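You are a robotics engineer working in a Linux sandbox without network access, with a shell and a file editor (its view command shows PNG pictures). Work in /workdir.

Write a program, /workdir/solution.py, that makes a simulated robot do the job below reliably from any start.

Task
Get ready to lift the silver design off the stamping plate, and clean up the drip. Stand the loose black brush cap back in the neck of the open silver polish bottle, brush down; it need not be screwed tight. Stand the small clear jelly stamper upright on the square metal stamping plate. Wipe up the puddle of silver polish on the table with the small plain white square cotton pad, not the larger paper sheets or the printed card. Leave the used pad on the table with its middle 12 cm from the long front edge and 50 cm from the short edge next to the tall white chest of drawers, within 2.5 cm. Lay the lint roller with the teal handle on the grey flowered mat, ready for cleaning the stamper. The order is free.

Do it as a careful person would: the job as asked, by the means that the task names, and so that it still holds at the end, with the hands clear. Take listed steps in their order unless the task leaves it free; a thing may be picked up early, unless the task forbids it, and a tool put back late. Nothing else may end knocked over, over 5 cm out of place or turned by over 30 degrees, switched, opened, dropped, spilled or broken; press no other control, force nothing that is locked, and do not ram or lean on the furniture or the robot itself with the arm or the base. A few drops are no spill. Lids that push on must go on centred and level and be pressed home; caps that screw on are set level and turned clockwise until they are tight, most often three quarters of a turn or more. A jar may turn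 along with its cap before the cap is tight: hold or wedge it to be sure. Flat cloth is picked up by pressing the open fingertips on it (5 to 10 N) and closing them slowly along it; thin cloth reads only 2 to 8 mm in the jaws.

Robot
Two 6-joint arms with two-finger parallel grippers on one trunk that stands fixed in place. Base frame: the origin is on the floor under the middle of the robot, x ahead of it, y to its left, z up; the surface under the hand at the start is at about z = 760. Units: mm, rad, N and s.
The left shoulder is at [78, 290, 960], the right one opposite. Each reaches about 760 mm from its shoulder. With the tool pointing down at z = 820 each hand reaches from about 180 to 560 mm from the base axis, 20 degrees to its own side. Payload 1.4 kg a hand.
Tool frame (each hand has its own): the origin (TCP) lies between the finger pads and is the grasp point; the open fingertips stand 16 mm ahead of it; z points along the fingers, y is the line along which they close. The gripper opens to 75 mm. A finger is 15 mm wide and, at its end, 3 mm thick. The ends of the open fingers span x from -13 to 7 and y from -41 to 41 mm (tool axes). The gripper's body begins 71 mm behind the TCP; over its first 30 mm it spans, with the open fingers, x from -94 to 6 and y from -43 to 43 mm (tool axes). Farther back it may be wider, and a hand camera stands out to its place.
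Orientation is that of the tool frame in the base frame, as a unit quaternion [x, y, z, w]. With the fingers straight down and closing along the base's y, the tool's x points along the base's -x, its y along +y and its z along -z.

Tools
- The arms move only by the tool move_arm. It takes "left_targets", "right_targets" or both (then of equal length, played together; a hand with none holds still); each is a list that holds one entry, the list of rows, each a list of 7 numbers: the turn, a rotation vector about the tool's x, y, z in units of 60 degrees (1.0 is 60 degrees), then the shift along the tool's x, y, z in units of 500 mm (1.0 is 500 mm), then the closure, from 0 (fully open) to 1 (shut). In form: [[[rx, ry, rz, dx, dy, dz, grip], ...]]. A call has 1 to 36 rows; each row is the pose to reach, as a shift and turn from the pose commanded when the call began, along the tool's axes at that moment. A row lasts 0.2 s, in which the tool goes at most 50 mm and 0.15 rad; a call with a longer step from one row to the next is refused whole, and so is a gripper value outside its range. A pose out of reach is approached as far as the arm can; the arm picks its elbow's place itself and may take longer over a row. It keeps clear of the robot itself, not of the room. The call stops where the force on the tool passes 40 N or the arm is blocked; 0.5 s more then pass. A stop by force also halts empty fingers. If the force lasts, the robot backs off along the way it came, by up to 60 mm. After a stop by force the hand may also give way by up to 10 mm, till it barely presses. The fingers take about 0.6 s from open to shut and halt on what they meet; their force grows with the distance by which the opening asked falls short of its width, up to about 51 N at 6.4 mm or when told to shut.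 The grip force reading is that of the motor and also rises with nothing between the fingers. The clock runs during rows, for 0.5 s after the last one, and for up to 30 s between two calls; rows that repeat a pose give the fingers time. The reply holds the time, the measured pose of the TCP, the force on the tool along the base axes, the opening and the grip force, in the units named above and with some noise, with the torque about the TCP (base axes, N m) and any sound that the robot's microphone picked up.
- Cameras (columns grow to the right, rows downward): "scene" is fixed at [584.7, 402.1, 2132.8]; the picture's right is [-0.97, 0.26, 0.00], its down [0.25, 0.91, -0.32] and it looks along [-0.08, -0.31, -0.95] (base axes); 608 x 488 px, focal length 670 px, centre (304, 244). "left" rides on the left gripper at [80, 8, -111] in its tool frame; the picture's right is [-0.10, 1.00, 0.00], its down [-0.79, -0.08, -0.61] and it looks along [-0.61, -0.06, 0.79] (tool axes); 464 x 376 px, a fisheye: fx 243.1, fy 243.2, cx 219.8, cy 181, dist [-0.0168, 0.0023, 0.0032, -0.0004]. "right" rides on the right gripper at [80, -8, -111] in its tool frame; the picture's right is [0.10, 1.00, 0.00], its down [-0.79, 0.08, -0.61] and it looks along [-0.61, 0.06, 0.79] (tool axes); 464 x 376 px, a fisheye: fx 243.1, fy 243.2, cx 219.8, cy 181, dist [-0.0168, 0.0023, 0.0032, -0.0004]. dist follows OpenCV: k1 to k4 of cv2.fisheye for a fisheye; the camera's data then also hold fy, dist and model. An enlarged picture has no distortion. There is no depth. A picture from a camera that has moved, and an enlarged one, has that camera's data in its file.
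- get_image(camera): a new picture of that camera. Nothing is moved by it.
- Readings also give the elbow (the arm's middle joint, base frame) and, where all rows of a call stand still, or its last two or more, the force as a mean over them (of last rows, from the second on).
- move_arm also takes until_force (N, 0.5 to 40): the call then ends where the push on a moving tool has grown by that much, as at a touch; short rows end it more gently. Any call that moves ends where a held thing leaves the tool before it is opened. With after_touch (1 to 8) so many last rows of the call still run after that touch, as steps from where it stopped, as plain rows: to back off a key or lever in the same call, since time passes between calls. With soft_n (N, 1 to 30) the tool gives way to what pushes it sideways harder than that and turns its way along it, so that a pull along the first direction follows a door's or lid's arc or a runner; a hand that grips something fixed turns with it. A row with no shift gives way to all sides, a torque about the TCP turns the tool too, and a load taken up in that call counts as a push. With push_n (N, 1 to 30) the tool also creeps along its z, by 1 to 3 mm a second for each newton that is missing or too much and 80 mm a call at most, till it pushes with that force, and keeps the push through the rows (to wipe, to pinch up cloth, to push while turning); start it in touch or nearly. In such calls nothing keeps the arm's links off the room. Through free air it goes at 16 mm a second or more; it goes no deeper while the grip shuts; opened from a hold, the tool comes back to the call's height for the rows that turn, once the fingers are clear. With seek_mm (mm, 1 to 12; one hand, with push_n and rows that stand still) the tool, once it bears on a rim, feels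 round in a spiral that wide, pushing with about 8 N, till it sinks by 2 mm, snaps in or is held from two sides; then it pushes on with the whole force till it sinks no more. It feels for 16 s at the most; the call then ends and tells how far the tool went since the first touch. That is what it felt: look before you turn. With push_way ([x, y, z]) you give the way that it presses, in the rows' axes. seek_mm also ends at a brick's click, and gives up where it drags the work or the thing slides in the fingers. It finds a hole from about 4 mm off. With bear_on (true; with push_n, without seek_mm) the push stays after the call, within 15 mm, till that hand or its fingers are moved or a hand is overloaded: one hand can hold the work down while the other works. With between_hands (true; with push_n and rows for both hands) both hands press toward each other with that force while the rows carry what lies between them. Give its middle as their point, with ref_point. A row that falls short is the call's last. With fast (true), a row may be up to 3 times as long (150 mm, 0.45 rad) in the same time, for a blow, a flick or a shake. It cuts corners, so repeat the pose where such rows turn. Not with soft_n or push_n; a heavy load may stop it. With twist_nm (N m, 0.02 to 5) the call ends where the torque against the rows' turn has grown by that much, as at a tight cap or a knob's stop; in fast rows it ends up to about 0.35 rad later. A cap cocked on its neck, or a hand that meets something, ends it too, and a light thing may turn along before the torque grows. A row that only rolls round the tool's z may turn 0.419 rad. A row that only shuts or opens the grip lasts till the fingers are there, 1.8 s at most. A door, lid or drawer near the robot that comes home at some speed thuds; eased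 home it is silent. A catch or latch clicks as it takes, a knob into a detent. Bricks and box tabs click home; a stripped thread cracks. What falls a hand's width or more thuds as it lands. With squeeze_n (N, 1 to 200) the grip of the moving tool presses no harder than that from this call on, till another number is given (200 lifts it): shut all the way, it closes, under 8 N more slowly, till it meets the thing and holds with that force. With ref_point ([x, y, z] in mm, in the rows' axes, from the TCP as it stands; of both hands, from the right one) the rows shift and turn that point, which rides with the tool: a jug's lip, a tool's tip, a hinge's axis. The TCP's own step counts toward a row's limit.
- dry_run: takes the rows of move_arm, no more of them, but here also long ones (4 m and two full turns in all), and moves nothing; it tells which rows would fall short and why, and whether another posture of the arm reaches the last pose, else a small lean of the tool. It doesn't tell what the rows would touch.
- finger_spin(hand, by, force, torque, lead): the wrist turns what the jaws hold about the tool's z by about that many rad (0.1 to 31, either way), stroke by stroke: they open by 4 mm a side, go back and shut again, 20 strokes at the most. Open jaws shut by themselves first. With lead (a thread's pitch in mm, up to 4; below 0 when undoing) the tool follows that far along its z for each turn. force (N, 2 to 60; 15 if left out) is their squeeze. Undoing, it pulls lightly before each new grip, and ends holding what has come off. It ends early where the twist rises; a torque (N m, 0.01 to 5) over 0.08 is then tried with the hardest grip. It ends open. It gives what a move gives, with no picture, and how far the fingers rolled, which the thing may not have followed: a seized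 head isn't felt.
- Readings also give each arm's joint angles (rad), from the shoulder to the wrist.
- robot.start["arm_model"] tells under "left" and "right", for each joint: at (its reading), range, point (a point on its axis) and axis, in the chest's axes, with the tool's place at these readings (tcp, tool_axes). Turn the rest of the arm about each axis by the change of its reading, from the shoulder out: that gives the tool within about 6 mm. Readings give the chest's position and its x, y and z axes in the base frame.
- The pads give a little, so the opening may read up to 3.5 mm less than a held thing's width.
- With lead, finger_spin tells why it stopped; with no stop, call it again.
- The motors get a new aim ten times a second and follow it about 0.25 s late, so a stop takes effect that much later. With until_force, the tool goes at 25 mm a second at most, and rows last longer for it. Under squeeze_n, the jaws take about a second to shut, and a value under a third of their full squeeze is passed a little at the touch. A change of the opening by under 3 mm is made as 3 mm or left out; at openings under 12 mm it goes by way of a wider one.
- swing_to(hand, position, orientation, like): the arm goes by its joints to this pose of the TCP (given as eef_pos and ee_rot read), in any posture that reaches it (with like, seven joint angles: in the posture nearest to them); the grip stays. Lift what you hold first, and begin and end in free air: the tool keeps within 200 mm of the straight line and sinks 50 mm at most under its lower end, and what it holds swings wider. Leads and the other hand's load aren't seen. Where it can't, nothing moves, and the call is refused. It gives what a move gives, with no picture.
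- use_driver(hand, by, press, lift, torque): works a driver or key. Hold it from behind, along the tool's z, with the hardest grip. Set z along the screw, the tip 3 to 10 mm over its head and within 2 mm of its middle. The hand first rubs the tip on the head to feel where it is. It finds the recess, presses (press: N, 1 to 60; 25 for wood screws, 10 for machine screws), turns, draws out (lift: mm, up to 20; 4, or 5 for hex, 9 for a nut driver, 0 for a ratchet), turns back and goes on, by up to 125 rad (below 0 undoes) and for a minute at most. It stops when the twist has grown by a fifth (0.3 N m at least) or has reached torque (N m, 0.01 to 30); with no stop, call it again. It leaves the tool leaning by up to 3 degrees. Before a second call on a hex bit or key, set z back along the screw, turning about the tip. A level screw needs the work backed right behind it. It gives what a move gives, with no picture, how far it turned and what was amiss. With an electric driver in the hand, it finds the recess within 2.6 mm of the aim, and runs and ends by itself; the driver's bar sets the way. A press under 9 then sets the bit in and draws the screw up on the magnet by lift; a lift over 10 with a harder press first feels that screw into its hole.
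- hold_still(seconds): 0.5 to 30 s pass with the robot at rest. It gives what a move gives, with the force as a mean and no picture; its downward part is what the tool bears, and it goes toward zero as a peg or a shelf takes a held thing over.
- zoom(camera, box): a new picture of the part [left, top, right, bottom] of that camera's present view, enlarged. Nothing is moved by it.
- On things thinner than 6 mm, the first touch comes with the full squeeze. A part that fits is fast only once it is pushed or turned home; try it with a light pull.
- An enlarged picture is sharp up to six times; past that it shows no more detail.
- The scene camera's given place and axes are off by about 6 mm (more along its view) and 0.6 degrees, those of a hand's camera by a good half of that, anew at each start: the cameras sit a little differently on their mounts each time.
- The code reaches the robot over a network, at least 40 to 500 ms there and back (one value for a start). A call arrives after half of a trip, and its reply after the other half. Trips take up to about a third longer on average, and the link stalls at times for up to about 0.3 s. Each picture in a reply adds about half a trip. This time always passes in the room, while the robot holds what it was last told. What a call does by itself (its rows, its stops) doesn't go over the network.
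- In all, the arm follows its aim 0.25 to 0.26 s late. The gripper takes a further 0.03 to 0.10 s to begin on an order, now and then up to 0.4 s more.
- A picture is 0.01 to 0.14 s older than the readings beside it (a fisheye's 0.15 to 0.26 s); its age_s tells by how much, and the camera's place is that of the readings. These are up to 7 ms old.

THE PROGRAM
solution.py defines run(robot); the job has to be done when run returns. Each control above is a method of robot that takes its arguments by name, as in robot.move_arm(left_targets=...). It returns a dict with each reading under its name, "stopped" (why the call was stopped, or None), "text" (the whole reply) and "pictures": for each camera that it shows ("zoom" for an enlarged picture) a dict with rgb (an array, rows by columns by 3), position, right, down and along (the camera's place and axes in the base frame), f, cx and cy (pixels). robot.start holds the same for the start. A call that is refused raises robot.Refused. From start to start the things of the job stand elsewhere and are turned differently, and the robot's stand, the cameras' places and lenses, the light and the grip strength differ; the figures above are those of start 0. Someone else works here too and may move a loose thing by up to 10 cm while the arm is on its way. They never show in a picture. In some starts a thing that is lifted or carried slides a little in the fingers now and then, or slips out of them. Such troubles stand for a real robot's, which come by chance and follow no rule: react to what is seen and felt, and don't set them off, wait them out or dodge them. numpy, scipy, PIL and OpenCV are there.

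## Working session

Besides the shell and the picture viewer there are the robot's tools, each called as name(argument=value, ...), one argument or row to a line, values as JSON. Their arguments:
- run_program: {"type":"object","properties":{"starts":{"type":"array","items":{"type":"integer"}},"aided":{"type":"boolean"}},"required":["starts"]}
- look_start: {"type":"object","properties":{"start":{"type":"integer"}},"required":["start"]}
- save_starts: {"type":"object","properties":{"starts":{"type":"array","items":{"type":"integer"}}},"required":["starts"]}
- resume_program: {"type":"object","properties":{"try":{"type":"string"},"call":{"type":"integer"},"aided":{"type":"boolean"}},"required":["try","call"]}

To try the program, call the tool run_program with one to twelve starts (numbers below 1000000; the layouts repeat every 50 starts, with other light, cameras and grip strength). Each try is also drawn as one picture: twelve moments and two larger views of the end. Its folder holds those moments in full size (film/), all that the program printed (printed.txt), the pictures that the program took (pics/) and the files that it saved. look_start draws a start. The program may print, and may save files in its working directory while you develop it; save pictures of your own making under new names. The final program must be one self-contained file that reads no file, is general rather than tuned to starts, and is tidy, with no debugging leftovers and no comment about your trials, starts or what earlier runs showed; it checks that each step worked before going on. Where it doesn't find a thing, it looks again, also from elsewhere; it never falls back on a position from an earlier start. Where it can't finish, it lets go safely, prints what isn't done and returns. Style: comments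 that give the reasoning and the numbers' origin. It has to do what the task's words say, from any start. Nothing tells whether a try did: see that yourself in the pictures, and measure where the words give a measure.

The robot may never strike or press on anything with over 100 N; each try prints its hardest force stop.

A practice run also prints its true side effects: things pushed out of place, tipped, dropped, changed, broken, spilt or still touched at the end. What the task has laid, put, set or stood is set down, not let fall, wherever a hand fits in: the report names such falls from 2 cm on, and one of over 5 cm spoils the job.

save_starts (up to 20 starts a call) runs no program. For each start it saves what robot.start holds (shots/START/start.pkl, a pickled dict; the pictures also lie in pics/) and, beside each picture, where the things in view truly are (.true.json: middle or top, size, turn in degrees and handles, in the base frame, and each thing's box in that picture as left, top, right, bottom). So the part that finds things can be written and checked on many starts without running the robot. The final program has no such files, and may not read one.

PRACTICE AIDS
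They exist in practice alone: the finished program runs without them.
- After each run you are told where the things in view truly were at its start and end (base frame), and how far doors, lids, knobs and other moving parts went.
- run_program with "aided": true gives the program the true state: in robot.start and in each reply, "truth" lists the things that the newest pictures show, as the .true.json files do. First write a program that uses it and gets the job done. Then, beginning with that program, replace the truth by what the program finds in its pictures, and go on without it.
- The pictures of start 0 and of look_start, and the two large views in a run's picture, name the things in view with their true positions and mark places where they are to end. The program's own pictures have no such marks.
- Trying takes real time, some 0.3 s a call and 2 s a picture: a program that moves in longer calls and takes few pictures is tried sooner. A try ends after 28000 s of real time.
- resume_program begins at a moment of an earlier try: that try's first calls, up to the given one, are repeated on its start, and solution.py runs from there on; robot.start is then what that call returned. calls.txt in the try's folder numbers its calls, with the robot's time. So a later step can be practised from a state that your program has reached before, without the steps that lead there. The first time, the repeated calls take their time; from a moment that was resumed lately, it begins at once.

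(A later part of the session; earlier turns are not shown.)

View /workdir/v/a.png

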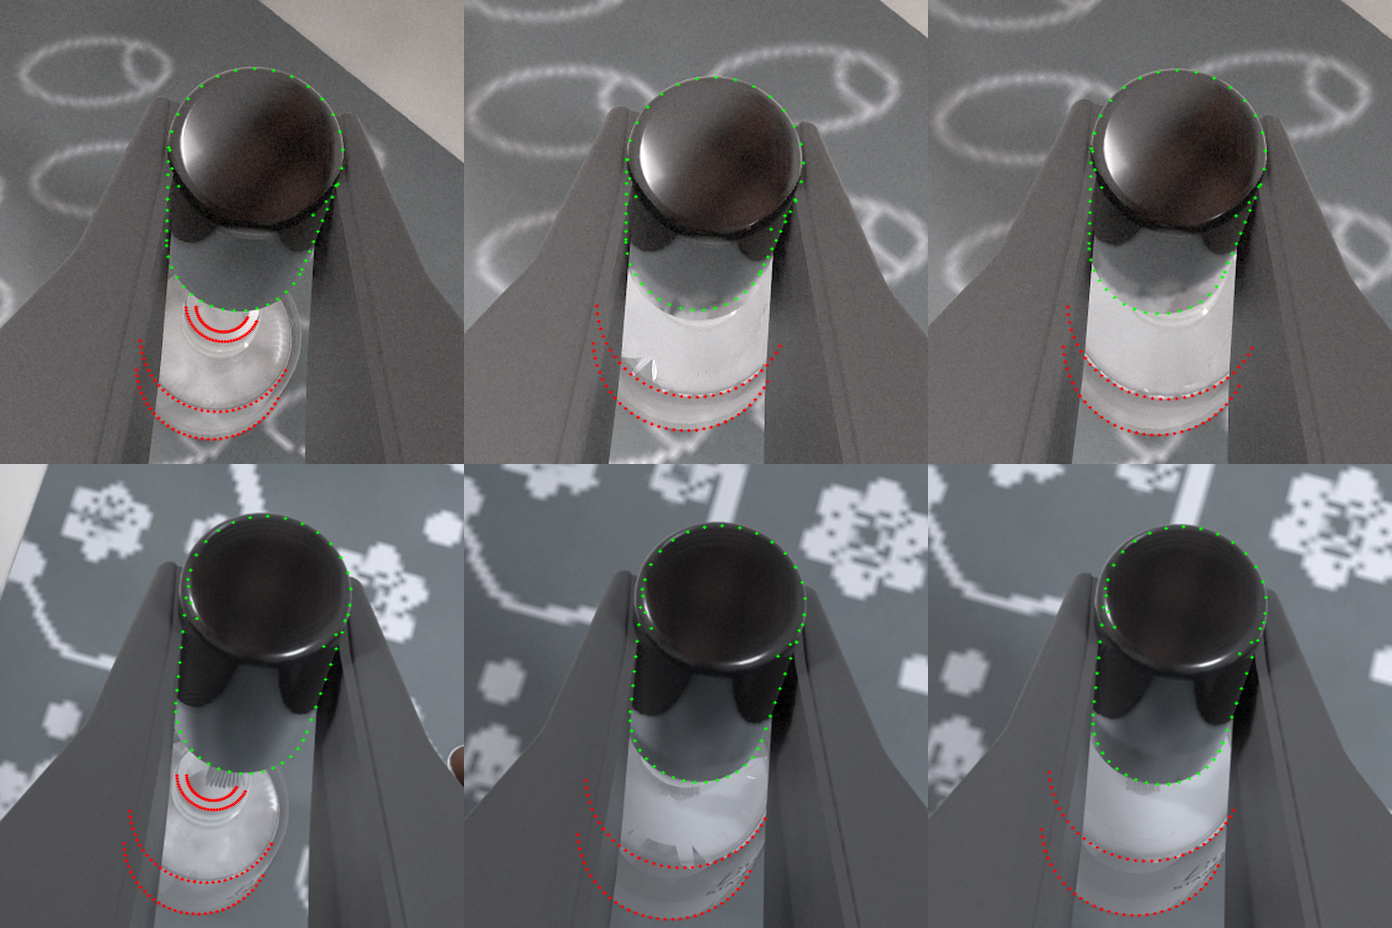

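```bash
cd /workdir; cat > t6.py <<'E'
import dev,pickle,exp1,numpy as np,sys,io,contextlib
from exp1 import *
np.set_printoptions(precision=0,suppress=True,linewidth=200,formatter={'float':lambda x:'%4.0f'%x})
dev.keep=lambda *a,**k:None;dev.Rec=lambda r:r
R=dev.Replay(sys.argv[1]);log=[]
os_,ol=Arm.shift,Arm.locate
def true_q(a):
    p,A=a.pose();return a.inverse(p-a.errors[6:9]*0,A)[0]
def shift(a,p,A,**k):
    d=dict(want=a.solve(p,A)[0]-a.solve(*a.pose())[0],now=a.inverse(*a.reading())[0],aim=a.inverse(*a.aim)[0],t0=true_q(a),j0=a.joints(),p=p,p0=a.pose()[0])
    r=os_(a,p,A,**k);d['aim1']=a.inverse(*a.aim)[0];d['n']=R.n;log.append(d);return r
def locate(a):
    v=ol(a)
    if log and 't1' not in log[-1]: log[-1].update(t1=true_q(a),j1=a.joints(),p1=a.pose()[0])
    return v
Arm.shift,Arm.locate=shift,locate
with contextlib.redirect_stdout(io.StringIO()):
    try: exp1.run(R)
    except dev.End as e: pass
for d in log:
    if 't1' in d: print('%3d'%d['n'],'want',1e3*d['want'],'got',1e3*(d['t1']-d['t0']),'read',1e3*(d['j1']-d['j0']),'daim',1e3*(d['aim1']-d['aim']),'slack',1e3*(d['aim1']-d['now']-d['j1']+d['j0']))
E
python t6.py 012_start4 | tr -d '[]' | head -32 &  python t6.py 012_start1 | tr -d '[]' > /tmp/b.txt; wait; echo; head -24 /tmp/b.txt
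```

```text
 60 want -1.8  -6.31  0.24 -0.86 -1.71  4.39 got -0.21 -0.71  0.1  -0.73 -2.25  3.74 read -2.  0.  0. -2. -2.  4. daim  -5.23 -17.04   2.59  -3.52  -6.09   9.25 slack  -4.3  -16.81   0.87  -0.01  -4.71   4.39
 63 want -1.6  -5.61  0.14 -0.15  0.55  0.64 got -1.12 -9.22  3.46 -5.83  0.1   0.67 read -2. -9.  3. -5.  0.  1. daim -2.11 -5.61 -2.08  2.57  5.25 -2.43 slack  -4.1  -12.88  -2.48   4.55   2.38   1.9 
 67 want   0.97  97.   -45.66 -45.56   1.36   0.87 got  -0.36  89.29 -29.36 -55.46   0.08  -0.21 read   4.  89. -33. -52.   0.  -1. daim   6.8  118.89 -45.66 -55.83   1.53  -1.44 slack  -1.53  18.5  -18.52   4.44   3.55   2.99
 70 want   0.94   8.21 -12.17   5.44   1.1    0.94 got -0.05  9.46 -7.56 -1.08 -0.02  0.03 read  0.  9. -9.  0.  0.  1. daim  2.78  8.21 -3.85  5.44  0.19  1.58 slack   3.78  16.45 -13.17   8.7    4.78   2.45
 73 want  0.95 -1.45 -3.77  5.91  1.09  0.88 got  0.08 -0.64 -9.81  9.85  1.14 -0.06 read   2.   0. -10.  10.   2.   0. daim   1.76 -28.1    1.26   0.32   0.96   1.17 slack   1.82 -11.64  -3.77   0.91   2.73   3.24
 76 want  0.84 -1.35  6.85 -4.19 -0.06  0.91 got  0.11 -0.35  6.74 -6.46 -1.66  0.07 read  0. -2.  8. -7. -2.  0. daim  0.04 -0.17 10.28 -4.19 -4.7   0.47 slack   3.36 -10.04   2.85  -0.37   1.73   3.32
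 79 want   0.75  14.27   5.03 -17.98   1.61   0.86 got   0.16   5.93   7.16 -14.28   2.03   0.09 read   0.   7.   7. -16.   2.  -1. daim   0.93  36.     6.2  -19.68   7.04  -0.93 slack  3.01 17.77  2.03 -3.98  4.61  4.22
 82 want  0.62  8.89 -2.63 -3.71 -0.39  0.77 got  0.18  9.75  0.47 -9.52  0.07  0.04 read  1.  9.  0. -8.  0.  1. daim  0.12  8.89 -5.88 -3.71 -5.57 -0.61 slack  1.48 19.15 -6.63  0.96 -1.68  1.84
 86 want   -0.79 -207.94   44.91  166.83    1.01   -0.31 got   162.31   -16.32  -112.18   833.66   865.29 -1555.17 read   151.   -32.   -82.   797.   874. -1586. daim   -3.87 -237.53   49.89  164.63   -0.47   -2.51 slack -152.56 -186.44  121.68 -625.17 -872.42 1585.36
 91 want   6.15   8.6  -22.41  38.65  -3.85  10.45 got   1.68   3.33 -11.65  28.24  -4.35   2.62 read   5.   4. -14.  32.  -5.   3. daim   9.83  20.72 -29.09  44.46  -9.67  14.84 slack   5.65  15.1  -12.41   8.65  -3.85  11.45
 94 want  4.5   4.75 -9.67  9.58  0.04  7.54 got   5.    11.07 -11.72  10.28  -0.28   5.89 read   5.  12. -12.  10.   0.   6. daim  4.5   4.75 -5.77  3.21  3.25  4.9  slack  6.37  8.57 -7.67  4.58  0.19 11.54
 97 want -0.43 -6.44  2.68 -1.11  0.13  1.72 got  0.03  0.3  -1.19 -1.54 -0.83  5.34 read -5. -2.  0. -5.  0.  3. daim  -8.29 -23.25   8.99  -1.14   1.12   1.72 slack   3.29 -14.94   6.68   2.41   0.56   7.6 
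100 want -0.48 -6.82  3.98  0.31  1.01 -3.69 got -0.84 -1.47  1.94  4.14 -0.28 -3.06 read -2.  0.  0.  9.  0. -2. daim  -4.45  -6.82   8.43  -6.46   3.09 -16.29 slack   0.08 -19.16   7.98  -7.64   4.36  -5.69
103 want  0.37 -5.32  1.97 -3.81  1.16 -0.64 got -0.03 -1.99  1.13 -5.29  0.25 -0.56 read  0. -3.  4. -9.  0. -1. daim  1.62 -5.32  1.97 -3.81  0.    0.91 slack   1.47 -18.69   2.48   2.18   5.05  -1.34
107 want -14.62   6.29  30.15 -57.57 -20.35 -25.02 got -22.22   7.82  32.72 -64.46 -14.34 -37.84 read -21.   8.  31. -63. -16. -35. daim -19.46  41.74  26.15 -54.76 -28.9  -25.02 slack  1.88  8.79  9.15  0.43 -9.35  3.  
110 want  6.98 -1.54 -1.92  4.99 -5.57 11.33 got  0.03 -0.26 -0.02  2.94 -8.88  3.89 read  5.  0.  0.  6. -9.  5. daim   8.85 -22.59  -7.99   4.02  -5.57  11.33 slack   6.48 -12.04  -5.92   3.99  -7.78  13.31
113 want  6.94 -1.44 -1.58  1.37  3.26  7.02 got   7.81  -0.13 -24.56  15.69   0.1   15.41 read   7.   0. -24.  12.   0.  14. daim  6.94 -0.97 -3.26  1.16 14.81  5.35 slack   6.63 -14.    18.42  -8.45   8.26   3.02
116 want  -0.78  -2.07  24.06 -14.56   3.43  -8.25 got  -0.08   0.28  32.8  -23.94   0.45 -12.15 read  -3.  -1.  35. -23.   2. -12. daim  -8.76  -2.25  20.83 -14.51   3.43 -17.57 slack  -0.1  -11.57  -0.94   3.44   9.39  -0.25
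120 want -0.55  9.17 -5.15 -5.55  2.74  4.15 got -0.33  8.52 -1.58 -6.54  0.18  6.23 read -2. 10. -6. -5.  0.  8. daim  -2.73  34.33 -13.27  -7.28   2.74  10.67 slack -0.2   9.67 -3.15 -2.55 11.77  0.15
123 want -0.26  0.69 -3.26  0.64  2.56 -2.13 got -0.51  0.47 -3.22  0.1   0.15 -0.53 read  0.  2. -3.  2.  0. -1. daim -0.32 -5.08 -3.26  1.5   2.56 -7.87 slack -1.04  3.59 -8.17 -0.51 14.93 -5.13
127 want   0.22  12.13   6.47 -17.94   2.47  -1.64 got -0.39 19.47 -1.33 -9.96  2.6  -0.07 read   0.  17.   0. -13.   4.   0. daim   0.49  16.24  19.57 -22.49  -0.71  -2.65 slack  0.86  5.63 10.47 -6.94 10.97 -5.64
130 want  0.57 -7.05  8.16 -8.52 -0.31 -1.55 got -0.26  0.31  4.51 -7.96 -0.11 -5.43 read  0.  0.  7. -8. -2. -6. daim   1.75 -20.41   5.94  -2.57 -12.69  -1.55 slack   2.26 -17.55  11.16  -5.52   0.64  -3.66
133 want  0.83 -7.14  3.29 -0.41 -0.14  3.9  got -0.17 -0.83  0.98 -0.74 -0.09 -0.37 read  0. -1.  0.  1.  0.  0. daim  1.57 -7.14  0.75  2.95  0.06 11.21 slack   3.32 -22.44  13.29  -2.69  -0.62   7.9 
136 want  1.   -6.28  2.24  0.37 -0.04  4.28 got -0.08 -5.3   3.24  4.13 -0.04  6.47 read  2. -4.  2.  4.  0.  7. daim  0.67 -6.28 -1.2   3.07  0.43  4.28 slack   1.99 -25.37  10.24  -3.14  -0.18   5.18
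140 want   1.1   17.21   5.94 -28.92  -0.06  -2.14 got  -0.02  27.77  -0.71 -22.01  -0.15  -6.21 read   0.  26.   0. -23.   0.  -7. daim   1.81  52.8    5.29 -27.99  -0.29 -10.26 slack   4.41   1.71  15.94 -10.92  -0.24   0.86
143 want   1.09 -10.1    7.08  -7.81  -0.     3.96 got  0.02 -0.17 -0.12 -3.68 -0.86  0.16 read  0.  0.  0. -3.  0.  0. daim   1.32 -20.38   1.57  -2.57   1.23   7.79 slack   4.36 -20.6   17.08  -9.81  -0.02   7.96
146 want  1.05 -9.94  7.19 -4.14  0.93  3.77 got  0.19 -5.12  4.75 -4.15  0.22  0.39 read  0. -5.  5. -4. -2.  0. daim -0.57 -9.94  5.27 -4.14  1.28  3.33 slack   4.89 -21.42  12.19  -4.48   6.05  13.77
149 want  0.89 -4.69  2.02  0.33  0.83  3.45 got -0.04 -2.35 -0.84 11.45 -0.37  8.86 read  0. -4. -2. 12.  0. 11. daim -0.83 -4.69 -6.46 10.59 -0.07  1.25 slack   3.54 -25.01  14.02 -11.22   3.59   2.45
153 want   0.94  18.68   8.77 -38.1    0.99  -5.38 got  -0.02  23.46   8.52 -36.01   0.52  -9.16 read   2.  25.  11. -36.   2. -11. daim   0.64  53.39   8.77 -35.11  -0.3  -14.68 slack  1.77  4.18  7.11 -7.1   2.31  1.62
156 want  0.97 -3.95 -0.21 -2.4   0.57  3.76 got  0.08 -0.03 -7.93 -2.26  0.26  0.65 read  0.  0. -9. -2.  0.  2. daim   1.02 -18.54 -11.46   0.76   1.55   8.32 slack   3.89 -14.45   8.22  -5.4    2.47   5.76
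159 want  0.83 -4.31  8.28 -0.34  0.55  3.07 got  0.05 -0.33  8.7  -9.65  0.1   0.03 read  -2.  -2.   9. -10.   0.   0. daim -1.   -4.31  8.28  2.47 -1.39  3.07 slack   5.33 -16.44   5.71   8.85   2.37   9.43
162 want  0.82 -3.55 -1.12  9.64  0.47  3.11 got -0.11 -2.76  1.68 -1.45 -0.05 -0.1  read  0. -3.  3. -2.  0.  0. daim  -1.3   -3.55 -10.77   8.15  -0.68   3.11 slack   3.38 -18.14  -7.1   16.64   2.04  12.15

 61 want -4.08  4.42  7.06 -8.02 -6.06 -1.   got -0.45  6.18  2.99 -4.12 -4.48  0.04 read -4.  7.  6. -6. -7.  0. daim  -8.58  14.92  11.06 -10.02 -11.06  -3.65 slack -4.58  7.92  5.06 -4.02 -4.06 -3.65
 65 want  -2.8   97.9  -58.69 -40.58  -1.08  -0.5  got  -6.64 102.21 -60.72 -34.12  -4.23  -0.47 read  -7.  98. -49. -41.  -3.   0. daim  -2.33  99.64 -69.08 -40.58   2.91   2.95 slack  -0.22  10.4  -13.69  -4.03  -0.1   -1.22
 68 want  3.81 -2.35 -4.71 -1.88  3.12  0.12 got   0.02  -0.26 -13.79  -0.57   1.21  -0.2  read   5.  -2. -16.   0.   3.   0. daim   8.87 -21.47  -4.71   0.04   5.66  -0.68 slack   3.31 -10.85   2.55  -6.88   5.12   0.42
 71 want  3.79 -1.08  7.26 -0.5   1.92  0.29 got  1.26  0.27  7.82 -1.01 -0.01  0.06 read 2. 0. 9. 0. 0. 0. daim  4.77  2.14 10.95  4.17  1.92  1.17 slack  6.29 -9.49  2.26 -2.16  7.72  1.06
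 74 want  2.51 -1.91  0.45  0.07  1.9   0.22 got   4.36  -0.65  12.17 -11.19   4.07   0.45 read   5.   0.   8. -11.   4.   0. daim  2.51 -3.86  0.69 -0.3   1.9   0.39 slack   3.27 -12.41  -6.36  11.15   4.54   0.82
 77 want  -1.92  -2.12 -10.14  10.54  -2.21  -0.28 got  -0.19  -0.57 -22.47  19.63  -5.78   0.34 read  -5.  -1. -19.  18.  -7.   0. daim -10.53  -2.12 -10.14   7.17 -12.08  -0.94 slack  -1.42 -14.5    2.5   -2.46  -0.21  -1.03
 80 want -1.72  0.07  9.41 -7.79  3.57 -0.62 got -2.9   0.24  7.34 -9.07  0.29  0.17 read -3.  1.  7. -9.  0.  0. daim -5.37 13.9  10.92 -7.9   8.27 -2.27 slack -3.22 -0.43  6.41 -0.79  8.57 -2.27
 83 want   1.23  11.72  11.43 -19.96   3.31  -0.75 got   0.06  12.33  11.13 -20.27   2.58  -1.1  read   1.  14.  11. -21.   3.   0. daim   7.72  22.92  11.43 -22.51   3.31  -0.33 slack  3.91  8.22  6.26 -0.96  7.31 -2.76
 87 want    0.3  -203.32   60.49  142.91   -4.1    -0.98 got  -236.5    -46.88    49.71   419.63 -1006.95  1652.33 read  -233.   -61.    82.   389. -1004.  1663. daim   -0.75 -221.73   53.35  146.9   -10.34    1.31 slack   233.43  -152.82   -21.39  -244.09   997.38 -1664.45
 92 want  -2.28 -23.56  40.17 -27.6   -3.46   0.38 got  -0.39  -6.38  38.74 -25.72  -7.03  -2.73 read  -4.  -7.  34. -24.  -7.  -2. daim  -6.78 -34.06  44.17 -29.6   -8.46   1.39 slack  -2.78 -27.06  10.17  -5.6   -1.46   3.39
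 95 want  -1.94 -19.86   6.32  -3.78   3.63   2.85 got  -3.3  -26.23  18.39 -16.09   1.86   4.58 read  -3. -24.  14. -13.   4.   4. daim  -3.49 -17.65   6.32  -3.32   9.58   2.85 slack  -3.44 -22.11   2.05   4.22   4.63   2.87
 99 want  -1.47  33.13  35.23 -84.77 -59.73  16.09 got  -1.35  31.55  36.79 -85.63 -52.31  12.53 read  -2.  36.  36. -90. -54.  15. daim  -2.77  65.    37.43 -89.63 -69.85  16.74 slack  -3.88   7.63   3.23   3.23 -10.73   5.09
102 want  0.01 -1.83  2.76  0.57 -7.43  3.13 got -0.39  0.9  -0.25  0.44 -7.    2.8  read  2. -1.  2. -2. -7.  4. daim   5.03 -21.93   7.12  -6.46  -7.43   4.92 slack  -1.95 -11.33   4.76   4.46 -12.23   3.13
106 want   0.41   8.56   6.23 -14.15  -0.41   0.14 got   0.12   7.61  14.69 -24.23   0.09   2.63 read   1.  10.  12. -23.   0.   2. daim   3.13  31.5    6.23 -15.93   7.85  -3.59 slack  0.66  9.06  2.43  6.85 -3.56 -1.46
109 want  0.25 -0.13 -7.02  9.81 -0.54 -2.57 got  0.19 -0.12  0.17 -2.92  0.24  1.5  read  2. -2.  0. -1.  1.  1. daim   0.88 -11.25 -10.73   6.59   3.03  -3.59 slack  -0.99   0.95 -11.02  15.81  -3.52  -7.57
112 want  0.06 -0.01 -7.2  12.72 -0.8  -4.05 got  0.26 -0.66  3.67 -7.82 -0.39 -2.2  read -2.  0.  2. -7. -1. -3. daim  0.56  1.62 -7.2   2.79 -1.55 -4.05 slack   2.24  -0.12 -17.09  24.72  -2.45  -7.34
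115 want  -0.24   0.38 -10.48  20.48  -0.49  -1.93 got  -0.06   3.7  -18.83  19.28  -0.22  -6.11 read   0.   4. -14.  17.   0.  -5. daim  -1.04   0.06   5.38 -10.38   0.57   1.24 slack -0.94 -0.95 -6.48  8.48 -2.11 -6.93
119 want  -0.08  11.41   9.41 -14.74  -0.2    4.34 got   0.12  15.25   8.01 -22.95  -0.54   7.15 read   0.  16.   7. -24.   0.   8. daim  -0.13  23.37  14.25 -21.11  -0.73  13.   slack -0.31  5.91  6.41  7.26 -0.86  0.34
122 want -0.23 -4.72  2.14  8.43  0.34 -2.89 got  0.04 -0.07  5.   -2.37 -0.01  0.05 read  0.  0.  3.  0.  0. -1. daim   0.06 -23.27   4.03   4.42   3.74  -6.05 slack  -0.92 -15.22   3.14  13.43   1.47  -5.89
125 want -0.29 -4.94 -2.35 10.61  0.38 -2.99 got -0.08 -4.98  3.04  5.14 -0.18 -1.3  read -1. -7.  2.  5.  0. -2. daim  -1.01  -4.94 -14.44   8.47  -0.81  -4.41 slack  -0.15 -15.    -8.35  10.61   1.66  -4.99
128 want -0.21 -0.04 -5.    5.2   0.59 -1.71 got  0.01  0.19 -1.12 -8.39  0.06  0.3  read   1.   1.   0. -11.   0.   2. daim -0.9  16.82 -5.   -0.4   0.58 -1.71 slack  -1.86  -1.56 -13.08  21.2    2.56  -8.27
132 want -0.21 19.95 -1.17 -9.35  0.45 -1.94 got   0.01  21.64  -2.41 -13.33   0.06   0.03 read  -1.  23.   0. -14.   0.   0. daim   0.15  33.86   0.62 -25.06  -0.03  -1.94 slack  0.15  7.45 -7.63  2.65  1.97 -6.42
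136 want  -0.22  21.36   1.59 -19.41   0.44  -1.98 got  -0.02  19.57  10.   -37.07  -0.16  -0.11 read   1.  21.   9. -38.   0.   0. daim  -0.29  21.36  18.43 -33.92   0.13  -1.23 slack  -1.88  11.27  -3.41  16.59   1.9  -11.98
139 want -0.23  0.62 -7.42 17.84  0.52 -1.89 got  0.23  0.48 -4.97 17.18  0.52 -8.74 read   0.   0.  -5.  19.   0. -11. daim  1.03 -6.11 -8.41  9.5   1.79 -1.89 slack -0.92  5.38 -6.42  3.84  2.26 -0.37
```

```bash
cd /workdir; cat > exp2.py <<'E'
from exp1 import *
import pickle
def run(robot):
    a=Arm(robot,'right');l=Arm(robot,'left')
    l.swing([l.inverse(np.array([130,490,1010.]),leaning(1.22,0.))[0]])
    log=[]
    def rec():
        a.reply=robot.hold_still(seconds=2)
        log.append((a.inverse(*a.aim)[0],a.joints(),a.reading()[0],a.reply['right_contact_force'],a.reply['right_torque'],a.aim[0]))
    q0=np.array([0.47,0.86,1.25,0.40,1.543,0.04])
    a.swing([q0]);rec();q0=a.inverse(*a.aim)[0]
    tri=np.r_[np.arange(1,9),np.arange(7,-9,-1),np.arange(-7,1)]/8
    for d in ([0,-.004,.008,-.004,0,0],[0,.008,0,0,0,0]):
        for t in tri: a.play([a.forward(q0+t*np.array(d))]);rec()
    for d in ([0,.03,0,0,0,0],[0,0,.03,0,0,0],[0,0,0,.03,0,0],[0,-.015,.03,-.015,0,0]):
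        for t in tri: a.play([a.forward(q0+t*np.array(d))]);rec()
    pickle.dump(log,open('log.pkl','wb'))
E
cat > t5.py <<'E'
from tools import *
import sys,dev
M=dev.load();a=M.Arm(dev.Replay('010_start1'),'right')
L=pickle.load(open(f'runs/{sys.argv[1]}/log.pkl','rb'));A,J,P,F,T,AP=map(np.array,zip(*L));ims=[]
p,R=a.forward(J[0]);Jac=np.array([np.r_[(a.forward(J[0]+e)[0]-p)/1000,M.rotvec(a.forward(J[0]+e)[1]@R.T)]/1e-5 for e in np.eye(6)*1e-5])
tau=-np.c_[F,T]@Jac.T
for j in (1,2,3):
    ims.append(plot([1000*(A[:,j]-A[0,j]),1000*(J[:,j]-J[0,j])],1500,170,f'j{j}'));ims.append(plot([tau[:,j]],1500,130,f'tau{j}'))
save('v/a.png',tile(ims,1))
E
echo "import sys; sys.path.insert(0,'/workdir')
from exp2 import run" > solution.py
```

```text
(no output)
```

run_program(
  starts=[1],
  aided=true,
)

```text
start 1: the program ran to its end; ended at 666 s after 387 calls; force stops 0; side effects: none; picture: runs/013_start1/film.png
truly, at the start (base frame, mm): polish brush cap middle [591.0, 35.0, 770.0], turned 32.0 degrees; silver stamping polish middle [506.0, 38.0, 785.0], turned 76.0 degrees; jelly stamper middle [612.0, 233.0, 784.0], turned 47.0 degrees; penguin stamping plate middle [589.0, 62.0, 762.0], turned 126.0 degrees; cotton pad middle [350.0, -100.0, 761.0], its own corners [[319.0, -77.0, 761.0], [327.0, -131.0, 761.0], [381.0, -123.0, 761.0], [373.0, -69.0, 761.0]], 100% lying open; table front strip top [305.0, 50.0, 760.0], turned -90.0 degrees; lint roller middle [381.0, 378.0, 783.0], turned -129.0 degrees; flowered work mat middle [598.0, 50.0, 761.0], turned -90.0 degrees; practice nail on the grey stand middle [483.0, 165.0, 778.0], turned -78.0 degrees; sticky roll middle [349.0, 338.0, 783.0], turned to -0.0 degrees (shut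 0.0, open 360.0); practice nail on the white stand middle [490.0, 220.0, 778.0], turned -95.0 degrees; polish brush cap middle [505.0, -205.0, 798.0], turned -115.0 degrees; blue stamping polish middle [505.0, -205.0, 783.0], turned -115.0 degrees; practice nail on the pink stand middle [500.0, 305.0, 777.0], turned -86.0 degrees; practice nail on the black stand middle [550.0, 225.0, 778.0], turned -104.0 degrees; polish brush cap middle [515.0, -265.0, 798.0], turned -101.0 degrees
truly, at the end (base frame, mm): polish brush cap middle [591.0, 35.0, 770.0], turned 32.0 degrees; silver stamping polish middle [506.0, 38.0, 785.0], turned 76.0 degrees; jelly stamper middle [612.0, 233.0, 784.0], turned 47.0 degrees; penguin stamping plate middle [589.0, 62.0, 762.0], turned 126.0 degrees; cotton pad middle [350.0, -100.0, 761.0], its own corners [[319.0, -77.0, 761.0], [327.0, -131.0, 761.0], [381.0, -123.0, 761.0], [373.0, -69.0, 761.0]], 100% lying open; table front strip top [305.0, 50.0, 760.0], turned -90.0 degrees; lint roller middle [381.0, 378.0, 783.0], turned -129.0 degrees; flowered work mat middle [598.0, 50.0, 761.0], turned -90.0 degrees; scraper card middle [599.0, -39.0, 762.0], turned -93.0 degrees; paper towel middle [652.0, -54.0, 762.0], its own corners [[590.0, -10.0, 762.0], [631.0, -128.0, 762.0], [715.0, -98.0, 762.0], [674.0, 19.0, 762.0]], 100% lying open; polish brush cap middle [575.0, -210.0, 798.0], turned -87.0 degrees; polish brush cap middle [505.0, -205.0, 798.0], turned -115.0 degrees; black stamping polish middle [575.0, -210.0, 783.0], turned -87.0 degrees; blue stamping polish middle [505.0, -205.0, 783.0], turned -115.0 degrees; dispenser lid middle [688.0, -225.0, 858.0], turned to 0.0 degrees (shut 0.0, open 125.0); remover dispenser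 middle [690.0, -225.0, 804.0], turned -90.0 degrees
truly, parts that move: sticky roll turns from 0 (shut) to 360 (open) degrees: -0 at the start, -0 to -0 on the way, -0 at the end; dispenser lid turns from 0 (shut) to 125 (open) degrees: 0 at the start, 0 to 0 on the way, 0 at the end
```

```bash
cd /workdir; python t5.py 013_start1
```

```text
(no output)
```

View /workdir/v/a.png

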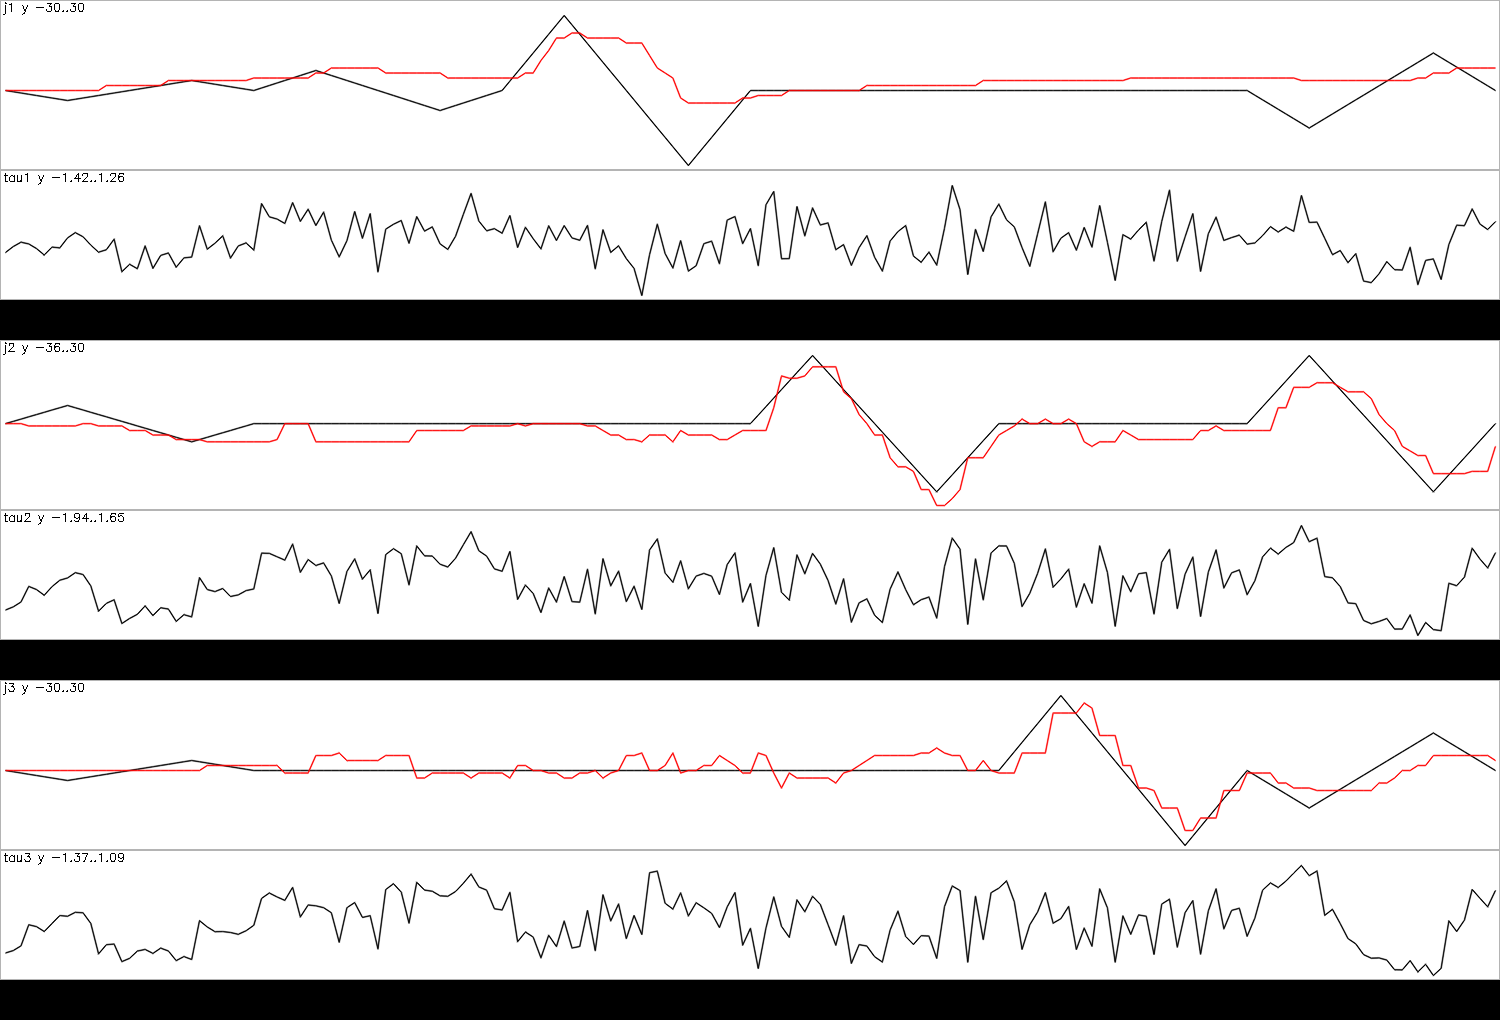

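```bash
cd /workdir; cat > exp2.py <<'E'
from exp1 import *
def run(robot):
    a=Arm(robot,'right');l=Arm(robot,'left')
    l.swing([l.inverse(np.array([130,490,1010.]),leaning(1.22,0.))[0]])
    W=np.array([.006,.0125,.005,.004,.007,.005])
    def plain(p,R): a.play([(a.aim[0]+p-a.reading()[0],a.aim[1])])
    def lead(p,R): a.shift(p,R)
    def dither(amps,rep=1):
        def f(p,R):
            aim=(a.aim[0]+p-a.reading()[0],a.aim[1]);q=a.inverse(*aim)[0]
            a.play([a.forward(q+k*W*[1,1,-1,1,1,1]) for k in amps for _ in range(rep)]+[aim])
        return f
    def cart(amps):
        def f(p,R):
            aim=(a.aim[0]+p-a.reading()[0],a.aim[1]);side=np.cross(UP,unit((p-a.shoulder)*[1,1,0]))
            a.play([(aim[0]+k*(8*UP+2.5*side),aim[1]) for k in amps]+[aim])
        return f
    for q0 in (np.array([0.47,0.80,1.25,0.40,1.543,0.04]),np.array([0.625,0.90,1.17,1.05,2.41,-1.55])):
      for name,f in (('plain',plain),('lead',lead),('d1.3',dither([1.3,-1.3,1.1,-1.1,.9,-.9])),('d1x2',dither([1.2,-1.1,1,-.9,.8,-.7],2)),('d2',dither([2,-1.8,1.6,-1.4,1.2,-1,.8,-.6])),('cart',cart([1.3,-1.2,1.1,-1,.9,-.8,.6,-.4]))):
        rng=np.random.default_rng(0);a.swing([q0]);p0,R=a.reading();E=[]
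        for k in range(8):
            p=p0+rng.uniform(-2,2,3)-[0,0,5*(k%4)];e=[]
            for i in range(3): f(p,R);d=a.reading()[0]-p;e.append((np.hypot(*d[:2]),abs(d[2])))
            E.append(e)
        print(name,np.round(np.sqrt(np.mean(np.square(E),0)).T.ravel(),2).tolist())
E
```

```text
(no output)
```

run_program(
  starts=[1],
  aided=true,
)

```text
start 1: the program ran to its end; ended at 606 s after 301 calls; force stops 0; side effects: none; picture: runs/014_start1/film.png
truly, at the start (base frame, mm): polish brush cap middle [591.0, 35.0, 770.0], turned 32.0 degrees; silver stamping polish middle [506.0, 38.0, 785.0], turned 76.0 degrees; jelly stamper middle [612.0, 233.0, 784.0], turned 47.0 degrees; penguin stamping plate middle [589.0, 62.0, 762.0], turned 126.0 degrees; cotton pad middle [350.0, -100.0, 761.0], its own corners [[319.0, -77.0, 761.0], [327.0, -131.0, 761.0], [381.0, -123.0, 761.0], [373.0, -69.0, 761.0]], 100% lying open; table front strip top [305.0, 50.0, 760.0], turned -90.0 degrees; lint roller middle [381.0, 378.0, 783.0], turned -129.0 degrees; flowered work mat middle [598.0, 50.0, 761.0], turned -90.0 degrees; practice nail on the grey stand middle [483.0, 165.0, 778.0], turned -78.0 degrees; sticky roll middle [349.0, 338.0, 783.0], turned to -0.0 degrees (shut 0.0, open 360.0); practice nail on the white stand middle [490.0, 220.0, 778.0], turned -95.0 degrees; polish brush cap middle [505.0, -205.0, 798.0], turned -115.0 degrees; blue stamping polish middle [505.0, -205.0, 783.0], turned -115.0 degrees; practice nail on the pink stand middle [500.0, 305.0, 777.0], turned -86.0 degrees; practice nail on the black stand middle [550.0, 225.0, 778.0], turned -104.0 degrees; polish brush cap middle [515.0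, -265.0, 798.0], turned -101.0 degrees
truly, at the end (base frame, mm): polish brush cap middle [591.0, 35.0, 770.0], turned 32.0 degrees; silver stamping polish middle [506.0, 38.0, 785.0], turned 76.0 degrees; jelly stamper middle [612.0, 233.0, 784.0], turned 47.0 degrees; penguin stamping plate middle [589.0, 62.0, 762.0], turned 126.0 degrees; cotton pad middle [350.0, -100.0, 761.0], its own corners [[319.0, -77.0, 761.0], [327.0, -131.0, 761.0], [381.0, -123.0, 761.0], [373.0, -69.0, 761.0]], 100% lying open; table front strip top [305.0, 50.0, 760.0], turned -90.0 degrees; lint roller middle [381.0, 378.0, 783.0], turned -129.0 degrees; flowered work mat middle [598.0, 50.0, 761.0], turned -90.0 degrees; polish brush cap middle [505.0, -205.0, 798.0], turned -115.0 degrees; polish brush cap middle [575.0, -210.0, 798.0], turned -87.0 degrees; blue stamping polish middle [505.0, -205.0, 783.0], turned -115.0 degrees; black stamping polish middle [575.0, -210.0, 783.0], turned -87.0 degrees; polish brush cap middle [515.0, -265.0, 798.0], turned -101.0 degrees; polish brush cap middle [585.0, -270.0, 798.0], turned -73.0 degrees; white stamping polish middle [515.0, -265.0, 783.0], turned -101.0 degrees; dispenser lid middle [688.0, -225.0, 858.0], turned to 0.0 degrees (shut 0.0, open 125.0)
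truly, parts that move: sticky roll turns from 0 (shut) to 360 (open) degrees: -0 at the start, -0 to -0 on the way, -0 at the end; dispenser lid turns from 0 (shut) to 125 (open) degrees: 0 at the start, 0 to 0 on the way, 0 at the end
plain [3.24, 2.32, 1.24, 8.42, 4.22, 2.62]
lead [1.2, 1.0, 0.9, 2.22, 1.56, 1.48]
d1.3 [1.59, 1.37, 1.71, 2.62, 1.68, 2.62]
d1x2 [1.36, 1.34, 1.66, 2.61, 2.02, 2.81]
d2 [1.56, 0.95, 0.91, 2.3, 1.95, 1.64]
cart [1.57, 0.87, 1.43, 2.41, 2.3, 2.19]
plain [1.74, 1.01, 0.69, 5.72, 1.59, 1.74]
lead [1.55, 1.01, 1.78, 1.65, 1.6, 1.24]
d1.3 [1.01, 1.12, 1.45, 1.74, 1.71, 1.5]
d1x2 [1.15, 1.17, 1.61, 2.57, 1.26, 1.75]
d2 [1.42, 1.14, 0.96, 2.25, 1.97, 2.16]
cart [0.85, 1.04, 1.35, 2.18, 0.75, 1.95]
```

```bash
cd /workdir; cat > t8.py <<'E'
from tools import *
import dev,time,sys;M=dev.load();globals().update(M.__dict__)
from exp1 import xyz
from scipy.optimize import minimize
np.set_printoptions(precision=2,suppress=True,linewidth=170)
V9={k:mk(M,d) for k,d in pickle.load(open('v/009views.pkl','rb')).items()}
A=dev.views('012_start4',M);B=dev.views('012_start1',M)
g=lambda V,t:[v for v in V if v.tag==t][0]
bot=g(B,'bottle').extra['at'][:2]+[1,-1.5]
G=[([V9[55],V9[98],g(A,'lying')],np.array([555.5,-27.5,.44]),0),([g(B,'lying')],np.array([564.5,26,.44]),0),([g(B,'open'),g(B,'after')],np.array([*bot,833.7]),1)]
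G=[([Edges(v,1.2) for v in V],x,k) for V,x,k in G]
def pose(x,k): return (xyz(x,770),heading(x[...,2])) if k==0 else (x,-UP+0*x)
def lines(x,k,m,eye):
    t,a=pose(x,k)
    return [arc(t+m[0]*a,a,m[1],eye,1.7,4.58,17),arc(t+32*a,a,m[2],eye,-1.3,1.3,17)]+flanks(t+2*a,t+31*a,m[3],eye)
m=np.array([.5,7.8,8,8]);X=[x for _,x,_ in G]
for it in range(4):
    for i,(Es,_,k) in enumerate(G):
        st=np.array([.25,.25,.25 if k else .005]);X[i],s=search(lambda x:sum(E.score(lines(x,k,m,E.view.C)) for E in Es)/len(Es),X[i],st*(12 if it==0 else 3),st,2)
        if it==3: print(X[i],s)
    m=minimize(lambda m:-sum(E.score(lines(x,k,m,E.view.C)) for (Es,_,k),x in zip(G,X) for E in Es),m,method='Nelder-Mead',options=dict(initial_simplex=m+np.r_[[np.zeros(4)],np.eye(4)*.3])).x;print(m)
ims=[]
for (Es,_,k),x in zip(G,X):
    for E in Es:
        v=E.view;v.rgb=bright(v.rgb);t,a=pose(x,k);im=draw(v,lines(x,k,m,v.C)+[np.array([t+60*a])],scale=2);u,w=(2*v.pixels(t+18*a)).astype(int)
        ims.append(np.pad(im,((400,400),(400,400),(0,0)))[w+100:w+700,u+220:u+580])
save('v/a.png',tile(ims[1:],5))
E
python t8.py
```

```text
[0.56 7.84 8.05 8.13]
[0.71 7.93 8.09 8.18]
[0.77 7.96 8.13 8.18]
[555.44 -27.56   0.44] 0.63735944
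[564.81  26.69   0.43] 0.6869977
[507.94  39.66 834.2 ] 0.76199514
[0.79 7.99 8.16 8.21]
```

View /workdir/v/a.png

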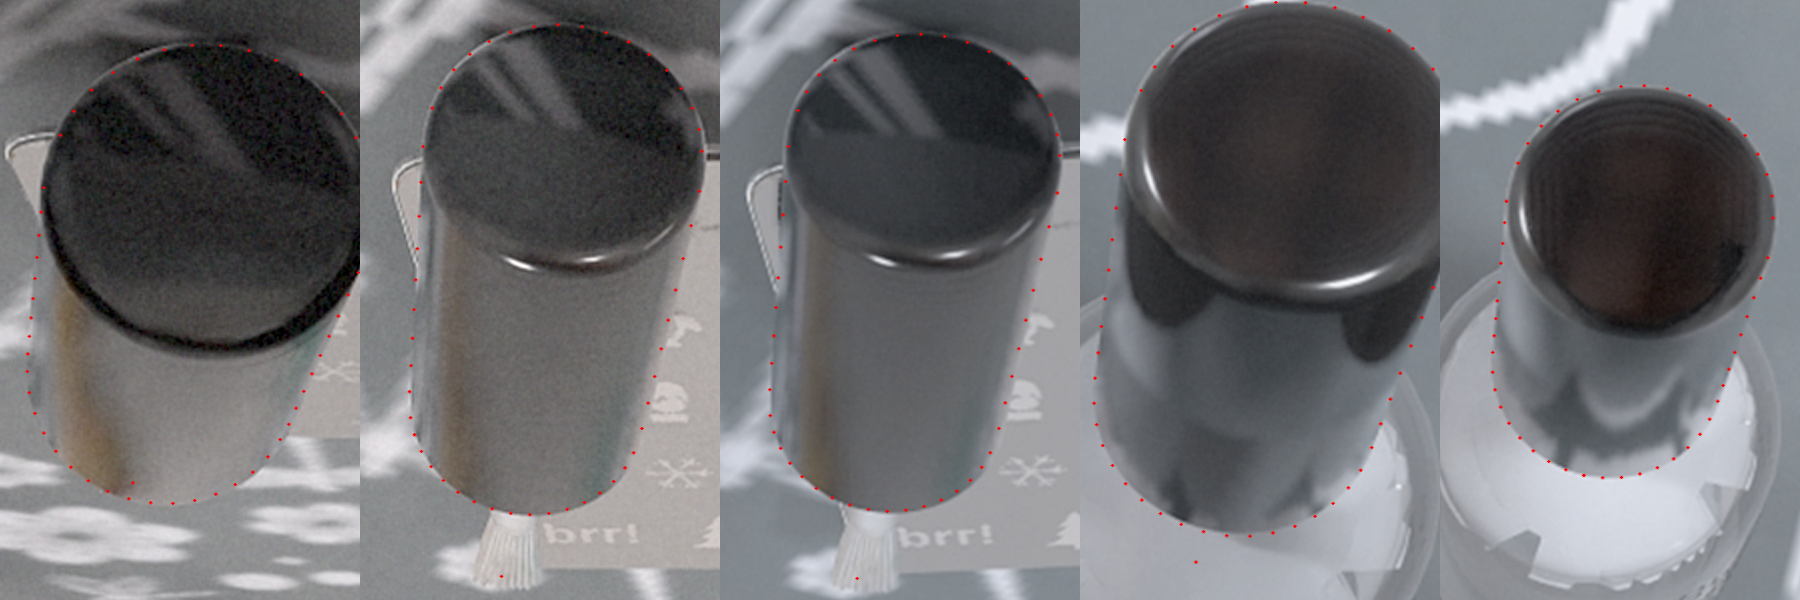

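```bash
cd /workdir; cat > t7.py <<'E'
from tools import *
import dev,time;M=dev.load();globals().update(M.__dict__)
ims=[]
for run in ('012_start4','012_start1'):
    V=dev.views(run,M);c=V[0].extra['centre'];print([sum(v.tag==t for v in V) for t in ('mat','front')])
    P=grid(at_height(c+[-130,-100,0],760),(340,760),1.)
    a=mosaic([v for v in V if v.tag in('front',)],P);b=mosaic([v for v in V if v.tag=='scene'],P)
    ims.append(np.uint8(np.where(a.sum(2,keepdims=True)>0,a,b))[::-1,::-1])
save('v/a.png',tile(ims,1))
E
python t7.py
```

```text
[6, 4]
[9, 4]
```

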